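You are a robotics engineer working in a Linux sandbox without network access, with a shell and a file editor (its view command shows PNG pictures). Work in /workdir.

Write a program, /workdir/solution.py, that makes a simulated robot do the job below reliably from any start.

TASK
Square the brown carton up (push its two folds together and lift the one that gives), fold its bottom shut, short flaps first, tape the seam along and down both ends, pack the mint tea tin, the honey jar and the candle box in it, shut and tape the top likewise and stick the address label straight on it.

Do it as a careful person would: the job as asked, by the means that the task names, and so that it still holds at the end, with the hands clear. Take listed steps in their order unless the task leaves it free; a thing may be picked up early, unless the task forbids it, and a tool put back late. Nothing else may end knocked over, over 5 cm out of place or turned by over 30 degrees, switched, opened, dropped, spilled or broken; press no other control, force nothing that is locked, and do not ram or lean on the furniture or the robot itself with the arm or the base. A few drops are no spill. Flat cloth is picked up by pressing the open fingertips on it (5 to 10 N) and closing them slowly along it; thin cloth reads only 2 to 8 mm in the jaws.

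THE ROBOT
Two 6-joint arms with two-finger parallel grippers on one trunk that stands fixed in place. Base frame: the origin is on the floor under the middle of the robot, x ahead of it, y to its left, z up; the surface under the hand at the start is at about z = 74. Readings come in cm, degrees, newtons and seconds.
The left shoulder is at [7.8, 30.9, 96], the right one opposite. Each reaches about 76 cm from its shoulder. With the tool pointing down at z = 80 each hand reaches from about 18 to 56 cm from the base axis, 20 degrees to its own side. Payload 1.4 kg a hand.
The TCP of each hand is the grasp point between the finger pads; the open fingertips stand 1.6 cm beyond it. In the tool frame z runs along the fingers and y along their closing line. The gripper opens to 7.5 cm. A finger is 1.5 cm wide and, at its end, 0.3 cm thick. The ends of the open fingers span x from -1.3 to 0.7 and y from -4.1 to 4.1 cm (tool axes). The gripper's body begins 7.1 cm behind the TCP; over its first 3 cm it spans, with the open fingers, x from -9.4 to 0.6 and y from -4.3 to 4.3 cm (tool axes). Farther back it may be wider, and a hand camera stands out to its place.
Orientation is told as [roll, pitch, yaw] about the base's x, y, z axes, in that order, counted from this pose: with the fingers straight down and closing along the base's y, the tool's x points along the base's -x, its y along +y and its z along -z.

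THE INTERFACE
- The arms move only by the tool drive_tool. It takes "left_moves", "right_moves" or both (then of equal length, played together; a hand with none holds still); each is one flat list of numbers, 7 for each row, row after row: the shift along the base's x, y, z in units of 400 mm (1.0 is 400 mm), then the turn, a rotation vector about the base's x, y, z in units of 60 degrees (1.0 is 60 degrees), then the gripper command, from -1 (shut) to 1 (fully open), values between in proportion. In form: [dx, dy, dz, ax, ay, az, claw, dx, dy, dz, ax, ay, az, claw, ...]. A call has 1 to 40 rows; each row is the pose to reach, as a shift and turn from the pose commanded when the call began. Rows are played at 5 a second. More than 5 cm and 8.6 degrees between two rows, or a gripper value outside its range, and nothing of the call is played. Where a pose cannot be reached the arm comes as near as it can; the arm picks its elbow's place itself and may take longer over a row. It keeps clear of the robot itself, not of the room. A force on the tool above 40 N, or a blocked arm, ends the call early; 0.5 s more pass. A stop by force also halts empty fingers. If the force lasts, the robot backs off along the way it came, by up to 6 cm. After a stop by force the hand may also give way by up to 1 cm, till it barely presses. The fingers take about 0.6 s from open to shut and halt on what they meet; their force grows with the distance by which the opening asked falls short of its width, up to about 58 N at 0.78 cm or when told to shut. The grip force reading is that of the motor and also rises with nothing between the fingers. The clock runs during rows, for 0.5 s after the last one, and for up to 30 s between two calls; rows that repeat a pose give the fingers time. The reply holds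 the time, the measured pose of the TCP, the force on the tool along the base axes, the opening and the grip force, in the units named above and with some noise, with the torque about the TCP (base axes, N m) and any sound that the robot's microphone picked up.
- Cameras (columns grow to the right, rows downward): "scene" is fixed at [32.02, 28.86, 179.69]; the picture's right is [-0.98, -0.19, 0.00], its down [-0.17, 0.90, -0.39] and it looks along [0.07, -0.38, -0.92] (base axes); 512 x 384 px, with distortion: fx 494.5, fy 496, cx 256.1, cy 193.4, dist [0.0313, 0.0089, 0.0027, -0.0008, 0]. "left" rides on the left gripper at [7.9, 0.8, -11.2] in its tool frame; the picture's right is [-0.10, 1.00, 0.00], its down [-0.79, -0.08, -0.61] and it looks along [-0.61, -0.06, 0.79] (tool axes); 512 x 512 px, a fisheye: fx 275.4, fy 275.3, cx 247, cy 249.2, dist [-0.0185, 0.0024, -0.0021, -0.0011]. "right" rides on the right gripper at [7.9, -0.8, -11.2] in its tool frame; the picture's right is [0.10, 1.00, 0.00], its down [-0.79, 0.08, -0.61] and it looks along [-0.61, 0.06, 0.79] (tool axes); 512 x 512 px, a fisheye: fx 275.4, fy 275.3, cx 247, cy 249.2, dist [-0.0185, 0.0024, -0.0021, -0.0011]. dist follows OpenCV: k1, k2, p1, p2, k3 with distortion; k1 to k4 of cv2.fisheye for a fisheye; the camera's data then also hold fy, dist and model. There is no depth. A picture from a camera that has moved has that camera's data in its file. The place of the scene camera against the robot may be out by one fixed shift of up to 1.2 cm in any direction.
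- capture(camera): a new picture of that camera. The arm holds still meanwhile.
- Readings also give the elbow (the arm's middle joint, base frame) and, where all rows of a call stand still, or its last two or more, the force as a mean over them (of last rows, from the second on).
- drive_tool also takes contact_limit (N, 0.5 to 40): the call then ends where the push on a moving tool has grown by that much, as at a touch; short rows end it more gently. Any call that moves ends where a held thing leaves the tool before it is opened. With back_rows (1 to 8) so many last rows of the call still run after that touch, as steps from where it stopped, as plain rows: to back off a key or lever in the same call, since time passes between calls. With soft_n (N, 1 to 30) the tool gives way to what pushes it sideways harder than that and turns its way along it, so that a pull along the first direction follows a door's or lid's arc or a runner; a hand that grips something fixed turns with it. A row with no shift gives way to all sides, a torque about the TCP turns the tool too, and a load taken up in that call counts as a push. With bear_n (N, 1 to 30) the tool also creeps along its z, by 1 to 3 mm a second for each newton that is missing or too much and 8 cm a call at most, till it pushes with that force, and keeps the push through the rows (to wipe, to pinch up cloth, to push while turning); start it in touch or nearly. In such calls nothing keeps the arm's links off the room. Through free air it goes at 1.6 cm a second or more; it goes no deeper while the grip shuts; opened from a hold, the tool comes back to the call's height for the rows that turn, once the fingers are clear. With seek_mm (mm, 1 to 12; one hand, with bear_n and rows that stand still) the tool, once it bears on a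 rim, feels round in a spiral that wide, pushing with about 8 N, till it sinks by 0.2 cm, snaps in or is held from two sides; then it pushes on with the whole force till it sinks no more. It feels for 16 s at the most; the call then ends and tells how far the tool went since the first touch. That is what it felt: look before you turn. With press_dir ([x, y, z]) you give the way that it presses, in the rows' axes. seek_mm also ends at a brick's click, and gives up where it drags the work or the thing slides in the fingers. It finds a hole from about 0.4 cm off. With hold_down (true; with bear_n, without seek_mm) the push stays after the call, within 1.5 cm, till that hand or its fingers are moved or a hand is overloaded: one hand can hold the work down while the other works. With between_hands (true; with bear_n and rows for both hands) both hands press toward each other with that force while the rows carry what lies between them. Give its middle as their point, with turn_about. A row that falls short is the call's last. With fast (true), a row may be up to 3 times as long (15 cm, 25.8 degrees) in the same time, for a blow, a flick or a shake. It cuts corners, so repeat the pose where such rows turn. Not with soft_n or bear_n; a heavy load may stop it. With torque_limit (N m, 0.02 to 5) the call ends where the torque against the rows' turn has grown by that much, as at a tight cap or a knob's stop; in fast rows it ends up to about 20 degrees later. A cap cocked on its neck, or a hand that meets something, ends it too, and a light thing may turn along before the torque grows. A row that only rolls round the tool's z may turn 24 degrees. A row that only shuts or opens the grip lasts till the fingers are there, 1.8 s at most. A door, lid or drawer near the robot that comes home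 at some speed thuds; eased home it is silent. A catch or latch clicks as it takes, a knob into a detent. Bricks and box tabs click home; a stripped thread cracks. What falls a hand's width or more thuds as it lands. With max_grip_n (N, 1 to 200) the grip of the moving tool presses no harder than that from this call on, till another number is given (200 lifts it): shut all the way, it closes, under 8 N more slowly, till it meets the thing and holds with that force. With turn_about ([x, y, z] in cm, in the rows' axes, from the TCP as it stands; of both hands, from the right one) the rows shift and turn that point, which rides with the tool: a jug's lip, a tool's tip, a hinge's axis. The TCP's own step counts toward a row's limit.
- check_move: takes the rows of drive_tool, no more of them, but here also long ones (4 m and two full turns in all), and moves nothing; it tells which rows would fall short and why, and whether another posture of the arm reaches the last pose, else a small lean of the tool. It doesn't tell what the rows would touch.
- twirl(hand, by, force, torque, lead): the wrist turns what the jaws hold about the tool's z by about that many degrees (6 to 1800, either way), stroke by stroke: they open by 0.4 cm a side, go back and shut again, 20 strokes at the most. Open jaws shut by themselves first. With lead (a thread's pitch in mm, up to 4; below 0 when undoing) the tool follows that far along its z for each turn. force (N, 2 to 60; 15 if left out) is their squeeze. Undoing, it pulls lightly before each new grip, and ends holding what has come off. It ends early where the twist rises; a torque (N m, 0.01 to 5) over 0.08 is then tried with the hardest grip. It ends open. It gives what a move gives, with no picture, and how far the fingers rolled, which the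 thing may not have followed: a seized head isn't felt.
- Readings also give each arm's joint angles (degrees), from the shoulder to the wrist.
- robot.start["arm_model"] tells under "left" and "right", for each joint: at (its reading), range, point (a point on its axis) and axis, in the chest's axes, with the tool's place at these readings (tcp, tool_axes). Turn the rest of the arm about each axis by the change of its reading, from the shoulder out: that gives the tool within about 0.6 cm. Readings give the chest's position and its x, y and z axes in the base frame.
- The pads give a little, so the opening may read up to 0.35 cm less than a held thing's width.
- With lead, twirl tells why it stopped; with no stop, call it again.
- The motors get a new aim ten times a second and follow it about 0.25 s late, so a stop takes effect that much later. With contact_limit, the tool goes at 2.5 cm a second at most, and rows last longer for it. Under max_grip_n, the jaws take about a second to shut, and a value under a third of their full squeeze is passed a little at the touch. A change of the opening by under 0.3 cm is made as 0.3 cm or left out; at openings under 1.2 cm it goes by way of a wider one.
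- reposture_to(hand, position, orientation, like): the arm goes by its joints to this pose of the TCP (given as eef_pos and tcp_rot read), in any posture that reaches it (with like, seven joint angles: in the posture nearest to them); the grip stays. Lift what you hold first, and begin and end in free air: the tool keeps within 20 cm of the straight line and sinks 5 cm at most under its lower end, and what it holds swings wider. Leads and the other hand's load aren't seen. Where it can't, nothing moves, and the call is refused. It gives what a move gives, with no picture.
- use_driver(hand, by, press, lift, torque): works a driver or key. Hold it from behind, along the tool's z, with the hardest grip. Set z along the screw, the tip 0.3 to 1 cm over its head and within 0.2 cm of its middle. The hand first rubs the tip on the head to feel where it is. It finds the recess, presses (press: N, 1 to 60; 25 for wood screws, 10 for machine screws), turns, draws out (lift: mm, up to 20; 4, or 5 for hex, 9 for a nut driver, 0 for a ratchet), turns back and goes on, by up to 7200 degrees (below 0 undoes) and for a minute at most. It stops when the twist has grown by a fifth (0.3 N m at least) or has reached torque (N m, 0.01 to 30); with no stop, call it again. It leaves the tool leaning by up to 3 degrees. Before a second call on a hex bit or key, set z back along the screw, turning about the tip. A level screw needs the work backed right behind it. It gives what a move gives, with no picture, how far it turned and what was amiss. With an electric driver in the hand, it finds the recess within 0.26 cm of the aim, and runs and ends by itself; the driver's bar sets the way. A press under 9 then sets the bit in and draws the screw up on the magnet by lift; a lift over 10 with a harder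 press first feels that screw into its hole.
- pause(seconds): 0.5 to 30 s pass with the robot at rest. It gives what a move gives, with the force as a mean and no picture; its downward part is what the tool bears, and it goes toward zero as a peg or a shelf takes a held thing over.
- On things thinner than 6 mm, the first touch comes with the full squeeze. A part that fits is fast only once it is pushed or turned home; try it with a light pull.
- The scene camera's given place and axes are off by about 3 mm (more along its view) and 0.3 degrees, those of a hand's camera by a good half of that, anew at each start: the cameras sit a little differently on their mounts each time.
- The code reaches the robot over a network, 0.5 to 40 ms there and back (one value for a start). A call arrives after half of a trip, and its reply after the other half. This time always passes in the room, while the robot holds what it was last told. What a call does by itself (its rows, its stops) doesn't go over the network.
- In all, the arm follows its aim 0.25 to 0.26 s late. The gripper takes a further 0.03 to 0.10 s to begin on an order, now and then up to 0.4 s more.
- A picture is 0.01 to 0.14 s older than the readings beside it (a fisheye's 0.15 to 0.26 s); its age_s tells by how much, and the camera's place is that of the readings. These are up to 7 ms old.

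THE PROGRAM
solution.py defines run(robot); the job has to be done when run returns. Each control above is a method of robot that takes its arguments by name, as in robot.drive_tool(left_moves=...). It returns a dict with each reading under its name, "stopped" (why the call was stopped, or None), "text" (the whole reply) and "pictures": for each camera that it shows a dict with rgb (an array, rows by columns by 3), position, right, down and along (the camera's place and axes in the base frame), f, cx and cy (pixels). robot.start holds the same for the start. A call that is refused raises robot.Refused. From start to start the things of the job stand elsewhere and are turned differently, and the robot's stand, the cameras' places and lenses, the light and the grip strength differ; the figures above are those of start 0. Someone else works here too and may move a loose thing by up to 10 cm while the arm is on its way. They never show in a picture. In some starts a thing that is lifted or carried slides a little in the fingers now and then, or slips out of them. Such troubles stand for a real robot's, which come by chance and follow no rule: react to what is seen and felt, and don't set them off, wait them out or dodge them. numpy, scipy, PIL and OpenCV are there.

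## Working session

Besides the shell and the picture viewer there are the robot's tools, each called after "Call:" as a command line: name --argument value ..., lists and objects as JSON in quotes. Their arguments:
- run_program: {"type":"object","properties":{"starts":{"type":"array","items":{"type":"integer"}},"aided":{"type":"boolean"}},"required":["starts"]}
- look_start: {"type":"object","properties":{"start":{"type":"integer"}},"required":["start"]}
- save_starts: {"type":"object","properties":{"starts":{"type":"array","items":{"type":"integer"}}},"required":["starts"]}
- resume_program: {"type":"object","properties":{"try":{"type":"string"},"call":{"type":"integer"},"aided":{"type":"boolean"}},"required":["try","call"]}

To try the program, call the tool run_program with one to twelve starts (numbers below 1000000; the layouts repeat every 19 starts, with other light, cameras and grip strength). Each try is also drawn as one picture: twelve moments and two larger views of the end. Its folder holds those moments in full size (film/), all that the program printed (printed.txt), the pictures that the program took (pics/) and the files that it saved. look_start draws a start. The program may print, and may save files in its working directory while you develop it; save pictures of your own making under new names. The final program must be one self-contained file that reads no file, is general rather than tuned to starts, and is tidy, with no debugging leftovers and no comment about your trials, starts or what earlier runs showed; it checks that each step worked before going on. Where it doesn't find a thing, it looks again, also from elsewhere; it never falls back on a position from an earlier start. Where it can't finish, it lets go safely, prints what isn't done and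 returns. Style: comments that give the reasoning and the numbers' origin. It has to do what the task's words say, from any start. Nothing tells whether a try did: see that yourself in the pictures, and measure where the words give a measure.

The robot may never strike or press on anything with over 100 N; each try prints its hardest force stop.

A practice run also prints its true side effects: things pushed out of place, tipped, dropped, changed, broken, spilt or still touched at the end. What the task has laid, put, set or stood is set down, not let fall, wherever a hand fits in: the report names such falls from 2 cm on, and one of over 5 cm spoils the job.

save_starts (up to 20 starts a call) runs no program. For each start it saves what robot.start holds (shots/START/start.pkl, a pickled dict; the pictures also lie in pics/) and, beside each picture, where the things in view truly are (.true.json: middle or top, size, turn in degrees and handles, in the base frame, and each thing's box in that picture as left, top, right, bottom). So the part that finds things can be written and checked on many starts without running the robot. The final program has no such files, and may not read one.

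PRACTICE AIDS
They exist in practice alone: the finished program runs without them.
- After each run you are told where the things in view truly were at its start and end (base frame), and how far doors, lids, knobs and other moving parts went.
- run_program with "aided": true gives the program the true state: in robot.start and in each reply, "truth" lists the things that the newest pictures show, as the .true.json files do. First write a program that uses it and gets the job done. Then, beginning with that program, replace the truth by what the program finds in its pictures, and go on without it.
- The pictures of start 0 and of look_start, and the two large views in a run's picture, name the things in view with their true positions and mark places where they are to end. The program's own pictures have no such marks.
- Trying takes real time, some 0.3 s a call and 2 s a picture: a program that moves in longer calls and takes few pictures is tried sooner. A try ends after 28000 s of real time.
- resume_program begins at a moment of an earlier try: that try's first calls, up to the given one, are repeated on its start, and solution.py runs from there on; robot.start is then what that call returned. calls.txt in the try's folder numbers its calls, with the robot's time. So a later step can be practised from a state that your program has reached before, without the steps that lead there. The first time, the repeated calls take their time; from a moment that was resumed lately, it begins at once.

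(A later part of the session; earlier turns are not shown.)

```bash
cd /workdir && cat p/k_tape.py p/j_flaps.py
```

```text
# ---------------------------------------------------------------- taping

TOP, END, ROLLER_RADIUS = HEIGHT / 2 + BOARD, LENGTH / 2 + BOARD / 2, 1.2


@dataclass
class Face:
    """A face of the shut carton as the roller runs over it, in the carton's frame."""
    way: np.ndarray
    inward: np.ndarray
    height: float          # from the carton's middle
    edge: float            # where it ends, along the way
    leans: tuple           # places along the way, and the gun's lean there: 90 is upright, 0 with the handle level to the left

    def point(self, along):
        return self.way * along - self.inward * self.height

    def spot(self, along, off=0.0):
        """The roller's middle and the gun's lean."""
        return self.point(along) - self.inward * (ROLLER_RADIUS + off), np.interp(along, *self.leans)


# The roll touches a face once the handle trails by 41 degrees; the wrist does not have the range for much less than that.
RIGHT_END = Face(Z, -X, END, TOP, ((0.5, 5), (124, 118)))
SEAM = Face(-X, -Z, TOP, END, ((-11, -7, -2, 4, 9.5), (118, 100, 95, 70, 38)))
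LEFT_END = Face(-Z, X, END, math.inf, ((0,), (36,)))
HANDOVER, TAPE_END, CUT_LEAN = -2, 1.5, 55
READY, SIGHTING = (vec(15.5, 0, 10.5), 102), (vec(15.5, 0, 7.5), 110)
FIRST_HALF = [RIGHT_END.spot(-2.8, 2.6), RIGHT_END.spot(TOP), SEAM.spot(HANDOVER + 1)]
SECOND_HALF = [SEAM.spot(HANDOVER), SEAM.spot(4), SEAM.spot(END), LEFT_END.spot(-TOP, 1), LEFT_END.spot(TAPE_END),
               (LEFT_END.spot(TAPE_END, 1)[0], CUT_LEAN)]
WAY_BACK = [(vec(-16, 0, 10), 60), (vec(-4, 0, 10.5), 76), (vec(9, 0, 10), 95)]


def gun_pose(carton, point, lean):
    R, (g, G) = carton.R @ ry(lean) @ rx(90), WORK_GRIPS[carton.under]
    return carton.at(*point) + R @ (g - ROLLER), R @ G


def work_place(bench, carton, room):
    """A place where the carton can be folded and taped: the stroke takes nearly all the range of the right wrist."""
    arm, space = bench.right, Space(BODY + boxes_of(bench.others('carton', GUN.name)))
    held, arm.held = arm.held, in_hand(GUN_BALLS, *WORK_GRIPS[carton.under])
    wish, give = (38, -21, -56), (1.5, 3, 3)

    def awkward(places):
        cartons = replace(carton, x=places[:, 0], y=places[:, 1], yaw=places[:, 2])
        # The left arm holds the carton from the far side, and must not have to reach across the right hand's way.
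        beyond = dot(ARM_BASES[1][0] - cartons.at(), cartons.R[..., 1])
        total = norm((places - wish) / give) ** 2 + np.maximum(1 - beyond, 0) ** 2 / 2
        # The start of the stroke is farthest out, and has to be in reach even if the carton comes to stand a little askew.
        total += strain(arm.solve(*gun_pose(replace(cartons, yaw=cartons.yaw + 2.5), *FIRST_HALF[0]))[1])
        for spot in [READY, *FIRST_HALF[:2], *SECOND_HALF[2:]]:
            total = posture_cost(arm, *gun_pose(cartons, *spot), HANDLE_WIDTH, space, total, room=2.5, keep=150)
        return total - norm((places - wish) / give) ** 2

    place = bench.best_place(carton, wish, give, np.vstack([balls(rectangle(0, 0, 0, LENGTH, WIDTH, 4)[:, 0], 3), room]), awkward)
    arm.held = held
    return place


class Stroke:
    """The tape gun on its way over the carton.

    At the roller the arm yields a centimetre to each newton, and the tape drags with 2 to 6 N. So the gun goes in short
    steps, each of which makes up for the lag and the drift of the last, and it feels where the edges are.
    """

    def __init__(self, bench):
        self.rig, self.arm, self.carton = bench.rig, bench.right, bench.carton
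        self.face, self.lean, self.aside, self.drag = RIGHT_END, READY[1], 0.0, 1.2
        self.veer = 0.0      # how far the roller is to be beside the seam at the left end
        self.bench = bench  # DEV

    @property
    def roller(self):
        (p, R), (_, g, G) = self.arm.pose, self.arm.cargo
        return (p + R @ ((ROLLER - g) @ G) - self.carton.at()) @ self.carton.R

    def go(self, point, lean, press=0.0, pull=0.0, **options):
        track = self.veer * np.clip(-point[0] / END, 0, 1)
        p, R = gun_pose(self.carton, point + (track + self.aside) * Y, lean)
        force = self.carton.R @ (self.face.inward * press + self.face.way * pull)
        self.rig.move(self.arm, (p, R, np.r_[force, np.cross(self.carton.at(*point) - p, force)]), **options)
        self.lean, self.aside = lean, np.clip(self.aside + 0.6 * (track - self.roller[1]), -2.5, 2.5)
        show_roller(self, point, press, pull)  # DEV

    def land(self):
        """Drawn backward, the gun cuts the tape, so it has to be moving up when it first touches."""
        self.go(*RIGHT_END.spot(-2.8, 2.6), hold=2)
        self.go(*RIGHT_END.spot(-2, 0.5))
        self.go(*RIGHT_END.spot(-1), 3)

    def roll(self, until):
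        """Rolls to this place on the face, or till the roller sinks over its edge. Returns how deep the face was felt to lie."""
        face = self.face
        aim, level = self.roller @ face.way, self.roller @ face.inward
        while self.roller @ face.way < until - 0.7:
            ending = self.roller @ face.way > face.edge - 2.8
            aim += 0.7 if ending else 1.5
            self.go(*face.spot(aim), 4 if ending else 5.5, self.drag)
            lag, depth = aim - self.roller @ face.way, self.roller @ face.inward
            if ending and depth > level + 0.9:
                break
            if lag > 4 or depth > 2 - face.height:
                raise Trouble('the tape gun does not roll along the carton')
            self.drag, level = np.clip(self.drag + 0.7 * lag, -2, 8), level if ending else depth
        return level + ROLLER_RADIUS

    def roll_onto(self, face):
        """Rolls over the edge onto the next face. The roller leaps off there, and is brought back so that no part stays bare."""
        along = self.roll(self.face.edge + 4) + 1.7
        self.face, self.drag = face, max(self.drag, 1)
        pull = self.drag if self.roller @ face.way < along else 0
        for _ in range(4):
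            self.go(*face.spot(along, 0.3), 0, pull)
            lag = along - self.roller @ face.way
            if abs(lag) < 0.6:
                break
            pull = np.clip(pull + 0.9 * lag, -2, 8)
        for press in (3, 5.5):
            self.go(*face.spot(along), press, max(pull, 0))

    def cut(self):
        """Leant far back over the tape, the gun cuts it about 2 cm behind the roller."""
        for lean in (44, CUT_LEAN):
            self.go(self.face.spot(self.roller @ self.face.way)[0], lean, 4)

    def leave(self):
        u, _, w = self.face.spot(self.roller @ self.face.way, 3)[0]
        self.go(vec(u, 0, w + 1), self.lean)
        self.go(vec(u, 0, 10), np.clip(self.lean, 60, 115))
        self.go(*WAY_BACK[-1], step=2)


def steadying_pose(bench, spots, gap, above, low, high, wish):
    """A pose in which the left hand can press on the shut carton while the gun passes these spots.

    low, high and wish: its u and v, the way that it leans, how far, and its turn about the fingers.
    """
    left, right, carton = bench.left, bench.right, replace(bench.carton, near=90, far=90)
    space = bench.space('carton').plus([PLATFORM_BERTH], carton.boxes())
    for spot in spots:
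        space = space.beside(right, right.solve(*gun_pose(carton, *spot))[0], HANDLE_WIDTH)

    def pose(x):
        return tip_at(carton.at(0, 0, TOP) + x[..., :2] @ carton.R.T[:2], carton.R @ rz(x[..., 2]) @ ry(-x[..., 3]) @ rz(x[..., 4]) @ DOWN)

    def cost(arm, x):
        total = 4 * norm((x - wish) / np.subtract(high, low)) ** 2 + strain(arm.solve(*raised(pose(x), above))[1])
        return posture_cost(arm, *pose(x), gap, space, total + digging(pose(x)[1]), keep=700)

    return pose(best_hand([left], cost, low, high, 'hold the carton for the tape gun')[1])


def sight_gun(view, carton, felt):
    """The carton where the right arm has to take it to be, so that the roller runs on the seam.

    The view looks along the seam at the roller. felt: the roller's place by the arm's readings, which may be 2 cm out.
    """
    def tints(u, v, w):
        return view.read(view.tint, view.camera.project(carton.at() + point_of(u, v, w) @ carton.R.T))

    def tape(tints_beside):
        """How much deeper in colour than both its sides a band of the tape's width, 4.8 cm, is."""
        return np.min([(tints_beside(2 * side) - tints_beside(2.8 * side)) @ (0, 1, 1) for side in (-1, 1)], 0)

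    lines, u = grid(np.arange(-2, 2, 0.05), np.arange(-0.14, 0.14, 0.005)), np.arange(-10, 4, 0.5)
    v = lines[:, :1] + lines[:, 1:] * (u + 6)
    crack = (np.minimum(tints(u, v - 0.3, TOP), tints(u, v + 0.3, TOP)) - tints(u, v, TOP))[..., 0]
    offset, slope = peak(lines, np.clip(np.maximum(crack, tape(lambda off: tints(u, v + off, TOP))), 0, 0.4).mean(1))
    spots = grid(np.arange(-4.5, 4.5, 0.1), np.arange(4, 9, 0.25))
    found = tape(lambda off: tints(felt[0], spots[:, :1] + off, spots[:, 1:] + np.linspace(-1, 1, 7))).mean(1)
    print('  SIGHT seam %.1f %.1f roller' % (offset, np.degrees(slope)), peak(spots, found), '%.2f' % found.max())  # DEV
    if found.max() < 0.25:
        raise Trouble("the tape gun's roller is not to be seen")
    beside = peak(spots, found)[0] - offset - slope * (felt[0] + 6)
    x, y, _ = carton.at(0, felt[1] - beside - slope * felt[0])
    return replace(carton, x=x, y=y, yaw=carton.yaw + math.degrees(slope))


def tape_seam(bench, place):
    """Tapes up the right end, along the seam and down the left end, while the left hand holds flaps and carton."""
    rig, left, right = bench.rig, bench.left, bench.right

    def press(pose, gap, above):
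        travel(rig, left, raised(pose, above), bench.space(), gap)
        rig.settle(left)
        # The fingers touch before they press, or the soft wrist would swing them aside.
        rig.move(left, *[(*pose, -force * Z) for force in range(0, 17, 2)], step=0.7, hold=2)
        if left.lag[2] > 1.5:
            raise Trouble('the long flaps do not go down')

    def lift():
        left.trim = np.zeros(6)
        rig.shift(left, 3 * Z)

    if bench.failures:
        with suppress(Trouble):
            return check_tape(bench)
    slide(bench, place, 1.4 - bench.failures / 8)
    park(rig, left, bench.space())
    move_gun(bench, bench.gun_place)
    take_gun(bench, lambda _: WORK_GRIPS[bench.carton.under])
    travel(rig, right, gun_pose(bench.carton, *READY), bench.space())
    bench.view(left, bench.carton.at(4, 0, 6), bench.space(), Z - 1.3 * bench.carton.R[:, 0], 34)
    bench.look(bench.carton, left)
    # First the open hand presses on both long flaps, leant so that its camera looks along the seam between the fingers.
    on_flaps = steadying_pose(bench, FIRST_HALF[1:], gap=7, above=6.5,
                              low=(-7, -0.1, -10, 32, -1), high=(-5, 0.1, 10, 46, 1), wish=(-6, 0, 0, 36, 0))
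    beside_seam = steadying_pose(bench, SECOND_HALF + WAY_BACK[:2], gap=0, above=4,
                                 low=(-8, 5.2, -120, 10, -180), high=(4, 6, 30, 75, 180), wish=(-5, 5.5, -45, 30, 0))
    press(on_flaps, 7, 6.5)
    travel(rig, right, gun_pose(bench.note(replace(bench.carton, near=90, far=90)), *SIGHTING), bench.space(), hold=3)
    stroke = Stroke(bench)
    stroke.carton = sight_gun(View(rig.capture('left'), rig), bench.carton, stroke.roller)
    Dev.pics[-1].sight = bench.carton, Stroke(bench).roller, true_roller(bench), right.pose; show_roller(stroke, SIGHTING[0], 0, 0)  # DEV
    try:
        stroke.land()
        stroke.roll_onto(SEAM)
        stroke.roll(HANDOVER)
        # The tape now holds the flaps. It would drag the carton along while the left hand makes way, so the gun stops pulling.
        stroke.go(*SEAM.spot(stroke.roller @ SEAM.way), 5.5)
        lift()
        press(beside_seam, 0, 4)
        # Tape only sticks within 1.4 cm of the seam, and this far from the sighting the arm may be out to either side.
        stroke.veer = (0, 0.8, -0.6, 1.4, 0.4)[bench.failures]
        stroke.roll_onto(LEFT_END)
        stroke.roll(TAPE_END)
        stroke.cut()
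    finally:
        # The carton is held until the gun is far off, so that tape that has not been cut tears instead of lifting it.
        stroke.leave()
        set_down(bench, right, bench.gun_place)
        lift()
    park(rig, left, bench.space())
    check_tape(bench)


def check_tape(bench):
    """Looks at the carton from above and from both ends. The tape is deeper in colour than the card beside it, or glares."""
    carton, space = replace(bench.carton, near=90, far=90), bench.space()
    park(bench.rig, bench.right, space)
    # The right camera cannot get round to face its end, and looks from the near side.
    looks = (bench.left, 3, (0, 0, 1), 30), (bench.left, -8, (-1.2, 0, 1), 30), (bench.right, 9, (1.3, -0.8, 0.8), 26)
    views = [View(bench.view(arm, carton.at(u, 0, 3), space, carton.R @ way, far), bench.rig) for arm, u, way, far in looks]
    carton = locate(views, carton, 6, 20, bench.others('carton'))[0]
    parts = (('left end', LEFT_END, np.linspace(-3, -1.5, 4)), ('right end', RIGHT_END, np.linspace(1.5, 3, 4)),
             ('seam', SEAM, np.arange(-10, 11)))
    parts = (('L', LEFT_END, np.arange(-4, 4, 0.5)), ('R', RIGHT_END, np.arange(4, -4, -0.5)), *parts)  # DEV
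    for name, face, spots in parts:
        points = carton.at() + np.array([[face.point(along) + v * Y for v in (-4.5, -0.8, 0.8, 4.5)] for along in spots]) @ carton.R.T
        seen = np.array([view.sees(points.reshape(-1, 3), carton.boxes()).reshape(-1, 4).min(1) for view in views])
        # Seen edge on, a face cannot be told from what lies behind it.
        seen *= [unit(points[:, 1] - view.camera.p) @ carton.R @ face.inward > 0.15 for view in views]
        tints = np.array([view.read(view.tint, view.camera.project(points)) for view in views])
        shows = (((tints[:, :, [1, 2]] - tints[:, :, [0, 3]]) @ [(0, 0.7), (1, 0), (1, 0)]).min(2).max(2) * seen).max(0)
        print('  TAPE', name, ' '.join('%d' % v for v in 100 * shows), seen.mean(1))  # DEV
        if len(name) == 1: continue  # DEV
        if (shows < 0.1).sum() > 1:
            raise Trouble(f"the carton's {name} is not taped")
    bench.note(replace(carton, taped=True))
# ---------------------------------------------------------------- the flaps

# The force near a flap's edge after 0, 15, 30 and 45 degrees of bend. A long crease that is new is stiff until it breaks.
SHORT_CREASE, LONG_CREASE, NEW_CREASE = (0, 3.5, 3.5, 3.5), (0, 1.7, 3.3, 5), (0, 5.5, 3.5, 3.5)
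HOLD = 12              # pressed down this hard, the carton stays put under those forces: the table's friction is 0.4
FIRM_HOLD = 16         # on a flap that slopes, the fingertip needs more so as not to slide


def rest_angle(held):
    """Where a flap comes to rest after it has been held at this angle for some seconds, as measured."""
    return 0.62 * held - 3.5 * np.sign(held)


def push_flaps(bench, jobs, holding=None, avoid=None):
    """Pushes flaps round their hinges with the fingertips, which stay there. Returns their ways back.

    jobs: {arm: (flap, angle, offset along its hinge)}. holding: the force with which the other hand presses the carton down,
    or 0 if it grips it. avoid: {arm: more boxes to keep clear of at the end}.
    """
    rig, carton = bench.rig, bench.carton
    way = {arm: np.sign(to - getattr(carton, name)) for arm, (name, to, _) in jobs.items()}

    def angle(arm, share):
        name, to, _ = jobs[arm]
        return np.interp(share, (0, 1), (getattr(carton, name) - 18 * way[arm], to))

    def moved(arm, share):
        return max(0, (angle(arm, share) - getattr(carton, jobs[arm][0])) * way[arm])

    def state(share):
        return replace(carton, **{name: getattr(carton, name) + moved(arm, share) * way[arm] for arm, (name, _, _) in jobs.items()})

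    def point(arm, share):
        name, _, offset = jobs[arm]
        hinge, out, fold = carton.flap(name, angle(arm, share))
        # A flap that leans toward the finger is met by its edge. Outward, the finger leaps ahead when the crease breaks.
        radius = FLAP - np.interp(angle(arm, share) * way[arm], (-55, -20, 5, 40), (0.4, 1.7, 1.7, 1.7 if way[arm] > 0 else 2.7))
        return hinge + out * radius - fold * 0.4 * way[arm] + unit(carton.wall(name)[1]) * offset

    def force(arm, share):
        name = jobs[arm][0]
        crease = SHORT_CREASE if name in SHORT else NEW_CREASE if carton.under and abs(getattr(carton, name)) < 6 else LONG_CREASE
        return carton.flap(name, angle(arm, share))[2] * way[arm] * np.interp(moved(arm, share), (0, 15, 30, 45), crease)

    def space_at(arm, share):
        return bench.space('carton').plus(work=state(share).boxes() + [PLATFORM_BERTH, *(avoid or {}).get(arm, [])] * (share == 1))

    span = max(abs(angle(arm, 1) - angle(arm, 0)) for arm in jobs)
    keys = np.linspace(0, 1, 2 + int(span / 40)).tolist()
    poses = plan_tips(rig, {arm: lambda share, arm=arm: point(arm, share) for arm in jobs}, keys, space_at,
                      pressing=[arm for arm in jobs if abs(angle(arm, 1) - 90) < 20])
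    starts = {arm: backed(poses[arm](0), 2.5) for arm in jobs}
    bring(rig, {arm: start if arm.solve(*start)[1] > 1 else poses[arm](0) for arm, start in starts.items()}, bench.space(), 0)
    for arm in jobs:
        rig.settle(arm)
    # A finger that falls behind slides toward the hinge and shoves the carton away, so they go in short steps.
    shares = np.linspace(0, 1, int(span / 2.2))
    paths = {arm: [(*poses[arm](share), force(arm, share)) for share in shares] for arm in jobs}
    if holding is not None:
        paths[rig.other(arm)] = [(*rig.other(arm).goal, -force(arm, share) * (1, 1, 0) - holding * Z) for share in shares]
    rig.follow(paths, steer=list(jobs if holding else paths))
    bench.note(state(1))
    ways_back = {}
    for arm, (name, to, _) in jobs.items():
        free = np.interp(rest_angle(to) * way[arm] - 15, (angle(arm, 0) * way[arm], to * way[arm]), (0, 1))
        ways_back[arm] = [poses[arm](share) for share in np.linspace(1, free, 8)]
    return ways_back


def let_flaps_go(bench, ways_back, names):
    """Waits until the creases have set, and takes the fingers back as the flaps spring after them."""
    bench.rig.robot.pause(seconds=8)
    for arm in ways_back:
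        arm.trim = np.zeros(6)
    bench.rig.follow(ways_back)
    bench.note(replace(bench.carton, **{name: rest_angle(getattr(bench.carton, name)) for name in names}))
    for arm in ways_back:
        back_off(bench.rig, arm, bench.space(), 3)


def inspect(bench, names, *arms):
    """Looks at the carton and measures the angles of these flaps."""
    carton = bench.look(bench.carton, *arms, aim=True, skew=3)
    for name in names:
        angle, score = flap_angle(bench.views, carton, name, -75, 125)
        print(f'  FLAPS {name} {angle:.0f} ({score:.2f}) | true', flaps_text())  # DEV
        if score > 0.22 and (name in LONG or min(carton.near, carton.far) < 25):
            carton = replace(carton, **{name: angle})
    return bench.note(carton)


def bend_until(bench, names, angle, done):
    """Bends opposite flaps until done(angles) says that they stand right. Both at once, so that the light carton stays put."""
    arms = bench.rig.arms if names == SHORT else bench.rig.arms[::-1]
    for tries_left in (3, 2, 1, 0):
        if done(vec(*[getattr(bench.carton, name) for name in names])).all():
            return
        if not tries_left:
            raise Trouble(f'the {" and ".join(names)} flaps do not stay as they are bent')
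        let_flaps_go(bench, push_flaps(bench, {arm: (name, angle, 0) for arm, name in zip(arms, names)}), names)
        inspect(bench, names, *arms)


def fold_short_top_flaps(bench):
    """The goods keep the left flap from being bent far enough to stay, so the left hand holds it. Returns a function that lets go."""
    rig, left, right = bench.rig, bench.left, bench.right
    covering = [replace(bench.carton, near=angle).boxes()[6] for angle in (50, 70, 90)]
    back = push_flaps(bench, {left: ('left', 100, 4.5), right: ('right', 156, 2)}, avoid={left: covering})
    rig.move(left, (*left.goal, -FIRM_HOLD * Z))
    let_flaps_go(bench, {right: back[right]}, ['right'])
    if inspect(bench, ['right'], right).right < 87:
        let_flaps_go(bench, push_flaps(bench, {right: ('right', 162, 2)}, FIRM_HOLD), ['right'])
        if inspect(bench, ['right'], right).right < 85:
            raise Trouble('the right flap does not stay down')

    def let_go():
        left.trim = np.zeros(6)
        rig.move(left, backed(left.goal, 5))
        bench.note(replace(bench.carton, left=90))

    return let_go


def fold_shut(bench, fold_short_flaps):
    """Folds all four flaps. The long ones spring back halfway, and are pressed down as they are taped.

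    fold_short_flaps(bench) leaves the left hand holding the carton, and returns a function that lets go.
    """
    rig, carton = bench.rig, bench.carton
    if min(carton.near, carton.far) > 35:
        return
    # Each is pushed close to the hand that holds the carton, or it swings round that hand.
    offset = -0.5 if carton.under else 2
    first, second = jobs = [(bench.right, ('near', 89, offset)), (bench.left, ('far', 89, offset - 4))]
    let_go = holding = None
    if max(carton.near, carton.far) < 25:
        if min(carton.left, carton.right) < 87:
            bend_until(bench, LONG, -35, lambda angles: angles < -3)
        let_go, holding = fold_short_flaps(bench), FIRM_HOLD if carton.under else 0
    elif carton.far > carton.near:
        second, first = jobs
    # The hand that has shut one long flap holds the carton down by it while the other is shut.
    back = push_flaps(bench, dict([first]), holding)
    rig.move(first[0], (*first[0].goal, -HOLD * Z))
    if let_go:
        let_go()
    back.update(push_flaps(bench, dict([second]), HOLD))
    let_flaps_go(bench, back, LONG)
    carton = inspect(bench, LONG, *rig.arms)
    if min(carton.near, carton.far) <= 35:
        raise Trouble('the long flaps do not stay as they are bent')
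```

```bash
cd /workdir && cat p/g_bench.py p/e_things.py
```

```text
# ---------------------------------------------------------------- the bench: what is known about the table

class Bench:
    """The robot with what it has seen of the table."""

    def __init__(self, rig):
        self.rig, self.left, self.right = rig, rig.left, rig.right
        self.things = {}         # by name, all that stands on the table
        self.homes = {}          # the same as it was first seen
        self.gun_place = None    # where the tape gun lies between its uses
        self.doubts = []         # how else the carton may stand, while a step is under way
        self.failures = 0        # of the step that is under way
        self.views = []          # the latest look
        self.bare = None         # for each square cm, the distance to the table's edge or to something unknown

    @property
    def carton(self):
        return self.things['carton']

    def note(self, thing):
        self.things[thing.name] = thing
        return thing

    def others(self, *names):
        return [thing for thing in self.things.values() if thing.name not in names]

    def space(self, *without):
        return Space(BODY + [TABLE_TOP] + boxes_of(self.others(*without)))

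    def bare_at(self, points):
        x, y = np.clip(np.round(points[..., :2] - (10, -90)).astype(int), 0, (69, 139)).T
        return self.bare[x, y].T

    def view(self, arm, target, space, way=None, distance=36.0):
        """A hand camera's picture of the target, if possible from this direction."""
        rig = self.rig
        space = space.beside(rig.other(arm))
        blockers = link_boxes(-arm.side, rig.other(arm).q, 0) + BODY

        def poses(x):
            sight = rz(x[:, 0]) @ ry(90 + x[:, 1])
            # The fingers cover the picture's lower half; what lies 12 degrees off the tool's axis is in the clear.
            R = sight @ rz(x[:, 2]) @ ry(12)
            eye = target - sight[..., 2] * x[:, 3:]
            return eye - R @ (EYE * (1, arm.side, 1)), R, eye

        def cost(x):
            p, R, eye = poses(x)
            q = arm.solve(p, R)[0]
            wish = ((x[:, 3] - distance) / 6) ** 2 + (norm(q - arm.aim) / 120) ** 2
            wish += 12 * (1 - unit(eye - target) @ (Z if way is None else unit(way)))
            line = target + np.linspace(0.2, 1, 6)[:, None, None] * (eye - target)
            return posture_cost(arm, p, R, arm.grip, space, wish + 5 * (box_distance(line, blockers).min(0) < 4), room=4, keep=120)

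        x, least = search(cost, (-180, 25, -180, 0.7 * distance), (180, 90, 180, 1.4 * distance), 2500, 3)
        if least > 200:
            raise Trouble(f'the {arm.name} camera cannot be brought to bear')
        p, R, _ = poses(x[None])
        travel(rig, arm, (p[0], R[0]), space, hold=3)
        return rig.capture(arm.name)

    def look(self, model, *arms, aim=False, least=0.25, **more):
        """Finds a thing that should be where the model has it, but may have been moved by a hand's breadth.

        The first pictures are taken from where the arms stand, unless aim is set. more: other fields to fit.
        """
        doubts, others = [guess for guess in self.doubts if guess.name == model.name], self.others(model.name)
        for way, turn in ((Z + 0.5 * Y, 30), (Z - 0.5 * X, 60), (Z + 0.5 * X, 90)):
            space = self.space(model.name).plus(boxes_of([model, *doubts]))
            cameras = [self.view(arm, model.at(), space, way * (1, arm.side, 1)) if aim else self.rig.capture(arm.name) for arm in arms]
            self.views = [View(camera, self.rig) for camera in cameras + [self.rig.capture('scene')]]
            found, score = locate(self.views, model, 0, 8, others, **more)
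            fits = [locate(self.views, model, 12, turn, others, **more)]
            fits += [locate(self.views, guess, 12, turn, others, skew=min(guess.skew / 4, 12)) for guess in doubts]
            moved, better = max(fits, key=lambda fit: fit[1])
            if better > score + 0.05:
                found, score = moved, better
            report(self, model, found, score, fits)  # DEV
            if score > least:
                self.doubts = [] if doubts else self.doubts
                return self.note(found)
            aim = True
        raise Trouble(f'the {model.name} is not to be seen')

    def settle_doubt(self, **more):
        """Looks whether the carton has come to stand as was hoped, or in one of the other ways."""
        hoped, *self.doubts = *self.doubts, self.carton
        self.note(hoped)
        return self.look(hoped, *self.rig.arms, aim=True, **more)

    def approach(self, name, poses, gap, **more):
        """Brings the hands to poses(thing), {arm: pose}, and sees from there where the thing is now."""
        for _ in range(4):
            thing = self.things[name]
            planned = poses(thing)
            bring(self.rig, planned, self.space(), gap, hold=3)
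            seen = self.look(thing, *planned, **more)
            there = all(norm(arm.goal[0] - pose[0]) < 0.1 for arm, pose in planned.items())
            if there and norm(seen.at() - thing.at()) < 1.5 and abs(seen.yaw - thing.yaw) < 9:
                return seen
        raise Trouble(f'the {name} does not stay where it is')

    def best_place(self, thing, wish, give, room, extra=lambda places: 0):
        """The thing at the place (x, y, yaw) that comes nearest to the wish and leaves it room.

        give: by how much each may miss the wish at a cost of 1. room: balls, in the thing's frame and with their height
        above the table, that have to be free; those on the table also have to lie on its bare top.
        """
        boxes = BODY + boxes_of(self.others(thing.name))

        def cost(places):
            points = point_of(*places.T[:2], TABLE)[:, None] + room[:, :3] @ rz(-places[:, 2])
            lack = np.maximum(room[:, 3] - box_distance(points, boxes), 0).max(1)
            off = np.maximum(1 - self.bare_at(points[:, room[:, 2] == 0]) / 2, 0).mean(1)
            return norm((places - wish) / give) ** 2 + 9 * lack ** 2 + 40 * off + extra(places)

        (x, y, yaw), _ = search(cost, vec(*wish) - 4 * vec(*give), vec(*wish) + 4 * vec(*give), 1500, 4)
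        print('  place', thing.name, fmt((x, y, yaw)), 'cost %.1f' % _)  # DEV
        return replace(thing, x=x, y=y, yaw=yaw)

    def survey_pictures(self, way):
        """Pictures of each arm's side of the table, from this direction."""
        cameras = []
        for arm, targets in ((self.left, ((36, 16), (42, -8))), (self.right, ((40, -26), (38, -54)))):
            cameras += [self.view(arm, vec(*target, TABLE + 3), UNSEEN, way, 42) for target in targets]
            park(self.rig, arm, UNSEEN)
        return cameras

    def find_all(self, cameras):
        """Finds everything, in the parts of the table that the arms can work in. The last four cameras look from above."""
        rig, views = self.rig, [View(camera, self.rig) for camera in cameras]

        def find(model, where, far, turn, least=0.3, **more):
            guess = replace(model, **dict(zip(('x', 'y', 'yaw'), where)))
            region = guess.at() + grid([-1, 0, 1], [-1, 0, 1], [0]) * far * 0.7
            # Each part of the region is searched in the views that show it best.
            sights = np.array([view.camera.p - region for view in views])
            quality = [view.sees(region, []) for view in views] * unit(sights)[..., 2] / norm(sights)
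            best = [views[i] for i in np.unique(np.argsort(-quality, 0)[:2])]
            found = locate(best, guess, far, turn, self.others(model.name), **more)[0]
            found, score = locate(views, found, 0, min(turn, 10), self.others(model.name), **more)
            if score < least:
                raise Trouble(f'the {model.name} is not to be seen')
            return self.note(found)

        # Matching pictures with one another leaves the height of the whole open by a centimetre or two; the label settles it.
        label = find(LABEL, (50, 14, 0), 24, 50, z=2)
        drop = Z * (label.z - TABLE)
        rig.scene_shift, rig.left.shift, rig.right.shift = rig.scene_shift - drop, rig.left.shift - drop, rig.right.shift - drop
        for camera in cameras:
            camera.place(rig)
        self.note(replace(label, z=TABLE))
        find(LEAFLET, (60, -17, 0), 20, 20)
        find(GUN, (40, -54, 0), 22, 50)
        find(Carton(0, 0, 0, FLAT, lying=1), (38, -24, -95), 20, 40, least=0.2)
        candles, tin = find(CANDLES, (36, 16, 0), 26, 90), find(TIN, (36, 16, 0), 26, 45)
        middle, row = (candles.at() + tin.at()) / 2, candles.at() - tin.at()
        jar = find(JAR, (*middle[:2], 0), 12, 0, least=0.25)
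        # The tray's rim hardly shows against the table, but the goods stand in a row along its middle.
        find(TRAY, (jar.x, jar.y, math.degrees(math.atan2(row[1], row[0]))), 0, 5, least=0)
        self.map_table(views)
        self.homes = dict(self.things)

    def map_table(self, views):
        """Bare table is what looks like wood from some side, or lies under a known thing."""
        cells = grid(range(10, 80), range(-90, 50), [TABLE]).reshape(70, 140, 3)
        wood = np.sort([view.tint_match(cells, 0)[0] for view in views], 0)[-2] > 0.55
        known = box_distance(cells + Z, boxes_of(self.others('carton'))) < 2.5
        bare = cv2.morphologyEx(np.uint8((wood | known) & (cells[..., 0] > 16)), cv2.MORPH_CLOSE, np.ones((3, 3)))
        self.bare = cv2.distanceTransform(np.pad(bare, 1), cv2.DIST_L2, 3)[1:-1, 1:-1]
# ---------------------------------------------------------------- what the things look like

# Colours as brightness, log(red/green) and log(green/blue), each against the table's, as the pictures show them.
TINTS = {'red': (-0.35, 0.72, -0.13), 'crimson': (-0.35, 0.58, -0.33), 'orange': (-0.2, 0.2, 0.48), 'gold': (0.05, -0.08, 0.33),
         'green': (-0.85, -0.5, 0), 'white': (0.45, -0.21, -0.28), 'black': (-0.5, -0.22, -0.31), 'wood': (0, 0, 0)}
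TINT_SPREAD = vec(0.45, 0.14, 0.18)


def rectangle(u, v, z, length, width, step=2.5):
    """Points along a level rectangle and its direction there, as an array of (point, direction)."""
    corners = vec(u, v, z) + vec((-1, -1, 0), (1, -1, 0), (1, 1, 0), (-1, 1, 0)) * vec(length, width, 0) / 2
    marks = []
    for a, b in zip(corners, np.roll(corners, -1, 0)):
        count = max(1, round(norm(b - a) / step))
        marks += [(a + (b - a) * t, unit(b - a)) for t in (np.arange(count) + 0.5) / count]
    return np.array(marks)


def ring(u, v, z, radius, count=14):
    turns = rz(np.arange(count) * 360 / count)
    return np.stack([vec(u, v, z) + turns[..., 0] * radius, turns[..., 1]], 1)


def posts(length, width, *heights):
    return np.array([(point, Z) for point in grid([-length / 2, length / 2], [-width / 2, width / 2], heights)])


def point_of(x, y, z):
    return np.stack(np.broadcast_arrays(x, y, z), -1)


@dataclass
class Thing:
    """A rigid thing, in its own frame: u along it, v across it and the height above the table.

    Its place may be given by arrays, for as many places at once.
    """
    name: str
    solids: list       # boxes that fill it
    marks: list        # its sharp edges, as (point, direction)
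    spots: dict        # colour: points that show this colour from most sides
    x: float = 0
    y: float = 0
    yaw: float = 0
    z: float = TABLE

    @property
    def R(self):
        return rz(self.yaw)

    def at(self, u=0.0, v=0.0, z=0.0):
        return point_of(self.x, self.y, self.z) + self.R @ vec(u, v, z)

    def placed(self, points):
        return self.at()[..., None, :] + points @ np.swapaxes(self.R, -1, -2)

    def boxes(self):
        return [(self.at(*centre), self.R @ R, half) for centre, R, half in self.solids]

    def edges(self, pick=slice(None)):
        marks = np.vstack(self.marks)[pick]
        return self.placed(marks[:, 0]), marks[:, 1] @ np.swapaxes(self.R, -1, -2)


# All sizes are measured in the pictures. The goods stand on the tray's floor, 0.6 cm above the table.
TIN = Thing('mint tea tin', [box((0, 0, 4), (5, 5, 6.8))],
            [rectangle(0, 0, 7.35, 4.9, 4.9, 1.3), rectangle(0, 0, 6.2, 5, 5), rectangle(0, 0, 0.6, 4.8, 4.8), posts(4.8, 4.8, 2, 3.5, 5)],
            {'green': grid([-1.9, 1.9], [-1.9, 1.9], [1.3, 5.3]), 'gold': grid([-1.5, 1.5], [-1.5, 1.5], [7.3])})
JAR = Thing('honey jar', [box((0, 0, 3.8), (4.5, 4.5, 6.4), rz(turn)) for turn in (0, 45)],
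            [ring(0, 0, 7, 2.35), ring(0, 0, 5.8, 2.45), ring(0, 0, 0.6, 2.45)],
            {'gold': ring(0, 0, 7, 1.7, 8)[:, 0], 'orange': ring(0, 0, 5, 2.3, 6)[:, 0]})
CANDLES = Thing('candle box', [box((0, 0, 3.1), (9, 4.6, 5))],
                [rectangle(0, 0, 5.6, 9, 4.6, 1.5), rectangle(0, 0, 0.6, 9, 4.6), posts(9, 4.6, 1.8, 3.1, 4.4)],
                {'crimson': grid([-3.7, -1.2, 1.2, 3.7], [-1.6, 1.6], [1.5, 5])})
TRAY = Thing('tray', [box((0, 0, 0.7), (22, 14, 1.4))], [rectangle(0, 0, 0.8, 21.3, 13.4, 1.5)], {})
# The label lies on its feeder and stands 2.4 cm out over its near end.
LABEL = Thing('label', [box((2.6, 0, 3.7), (11.8, 12, 7.4)), box((0, 0, 7.3), (11.4, 7.6, 0.3))], [rectangle(0, 0, 7.5, 11.4, 7.6, 1)],
              {'white': grid([-5.2, -1.5, 2, 5.2], [-3.3, 3.3], [7.5]), 'black': grid([0, 3.5, 7.2], [-4.9, 4.9], [4, 7.3])})
STUCK_LABEL = Thing('label on the carton', [], [rectangle(0, 0, 0, 11.4, 7.6, 1)], {'white': LABEL.spots['white'] * (1, 1, 0)})
# The tape gun lies on its side: handle, roll and roller.
GUN = Thing('tape gun', [box((-9.1, -1.65, 2.9), (12.4, 2.4, 3.2)), box((11, -3.2, 2.9), (8.5, 4, 5.6), rz(-35))]
            + [box((3.65, 1.05, 2.9), (10, 4.3, 5), rz(turn)) for turn in (0, 45, 90, 135)],
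            [rectangle(-9.1, -1.65, 4.25, 12.2, 2, 1.5), rectangle(-9.1, -1.65, 1.5, 12.2, 2, 1.5), ring(3.65, 1.05, 5.4, 5.3, 20),
             ring(3.65, 1.05, 5.4, 3.7), ring(3.65, 1.05, 0.6, 5.3), ring(13.9, -4.8, 5.7, 1.05, 8)],
            {'red': np.vstack([grid([-14, -11, -8, -5], [-1.65], [2.2, 3.8]), ring(3.65, 1.05, 5.4, 2.3, 4)[:, 0]]),
             'orange': ring(3.65, 1.05, 5, 4.6, 8)[:, 0]})
# The leaflet leans back on its stand; its place is the middle of its foot.
LEAFLET = Thing('leaflet', [box(ry(30.6) @ Z * 15.2, (1, 42, 30.6), ry(30.6))], [rectangle(-15.4, 0, 0, 30, 41.9) @ ry(120.6).T], {})

# The carton between the middle planes of its board.
LENGTH, WIDTH, HEIGHT, FLAP, BOARD = 22.05, 15.3, 9.6, 7.6, 0.35
FLAT = 3.5             # the angle between its walls as it lies flat
SHORT, LONG = ('left', 'right'), ('near', 'far')
# Points on its panels' edges: the panel, how far along each of its two sides, and which side the edge runs along.
# The hinges are left to the walls, and the corners to the long walls.
CARTON_MARKS = np.array([(panel, s, t, 1) for panel in range(12) for t in (1, -1)[:1 + (panel < 4)]
                         for s in np.linspace(-0.85, 0.85, 5 if panel % 4 < 2 else 7)]
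                        + [(panel, s, t, 2) for panel in range(2, 12) for s in (1, -1) for t in (-0.6, 0, 0.6)])


@dataclass
class Carton:
    """u runs to its right end, v to its far wall and w to the end that is up. Lying, that end faces the robot.

    Its place and angles may be given by arrays, for as many cartons at once.
    """
    x: float
    y: float
    yaw: float
    skew: float = 90       # the angle between its walls
    left: float = 0        # the flaps at the end that is up: 0 in line with their walls and 90 shut
    right: float = 0
    near: float = 0
    far: float = 0
    under: float = 0       # all flaps at the other end
    lying: float = 0       # 1 on its near wall, 0 on its end, and between these while it is turned
    taped: bool = False    # whether the end that is up is taped shut
    contents: tuple = ()   # boxes that fill what is packed, in its own frame
    name = 'carton'
    spots = {}

    @property
    def R(self):
        return rz(self.yaw) @ rx(90 * self.lying)

    def at(self, u=0.0, v=0.0, w=0.0):
        on_wall, on_end = 0.2 + WIDTH / 2 * sin(self.skew), HEIGHT / 2 + max(0.2, FLAP * cos(self.under))
        z = on_wall * sin(90 * self.lying) + on_end * cos(90 * self.lying)
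        return point_of(self.x, self.y, TABLE + z) + self.R @ vec(u, v, w)

    def slid(self, u):
        return replace(self, x=self.x + u * cos(self.yaw), y=self.y + u * sin(self.yaw))

    def wall(self, name):
        """The middle of a wall, half its length as a vector, and its inward normal."""
        R = self.R
        along, across = R[..., 0] * LENGTH / 2, apply(R, rz(self.skew)[..., 0]) * WIDTH / 2
        side = -1 if name in ('left', 'near') else 1
        if name in SHORT:
            return self.at() + side * along, across, side * unit(np.cross(R[..., 2], across))
        return self.at() + side * across, along, -side * R[..., 1]

    def flap(self, name, angle, end=1):
        """The middle of a flap's hinge, the flap's direction from there, and the direction in which it folds."""
        middle, _, inward = self.wall(name)
        up, angle = end * self.R[..., 2], np.asarray(angle)[..., None]
        # The short flaps fold in under the long ones, so their hinges lie a board's thickness lower.
        hinge = middle + up * (HEIGHT / 2 - 0.4 * (name in SHORT))
        return hinge, up * cos(angle) + inward * sin(angle), inward * cos(angle) - up * sin(angle)

    def panels(self):
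        """The walls, the upper flaps and the other flaps, each as its middle and half of each of its sides."""
        walls, flaps = [], {1: [], -1: []}
        for name in SHORT + LONG:
            middle, along, _ = self.wall(name)
            walls += [middle, along, self.R[..., 2] * (HEIGHT / 2 - 0.4 * (name in SHORT))]
            for end, angle in ((1, getattr(self, name)), (-1, self.under)):
                hinge, out, _ = self.flap(name, angle, end)
                flaps[end] += [hinge + out * FLAP / 2, along - unit(along) * 0.2, out * FLAP / 2]
        vectors = np.stack(np.broadcast_arrays(*walls, *flaps[1], *flaps[-1]), -2)
        return vectors.reshape(*vectors.shape[:-2], 12, 3, 3)

    def boxes(self):
        board = [(middle, np.column_stack([unit(a), unit(b), unit(np.cross(a, b))]), vec(norm(a), norm(b), BOARD / 2))
                 for middle, a, b in self.panels()]
        return board + [(self.at(*centre), self.R @ R, half) for centre, R, half in self.contents]

    def edges(self, pick=slice(None)):
        panel, s, t, way = CARTON_MARKS[pick].T
        panels, panel = self.panels(), panel.astype(int)
        points = panels[..., panel, 0, :] + s[:, None] * panels[..., panel, 1, :] + t[:, None] * panels[..., panel, 2, :]
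        return points, unit(panels)[..., panel, way.astype(int), :]


def boxes_of(things):
    return [solid for thing in things for solid in thing.boxes()]
```

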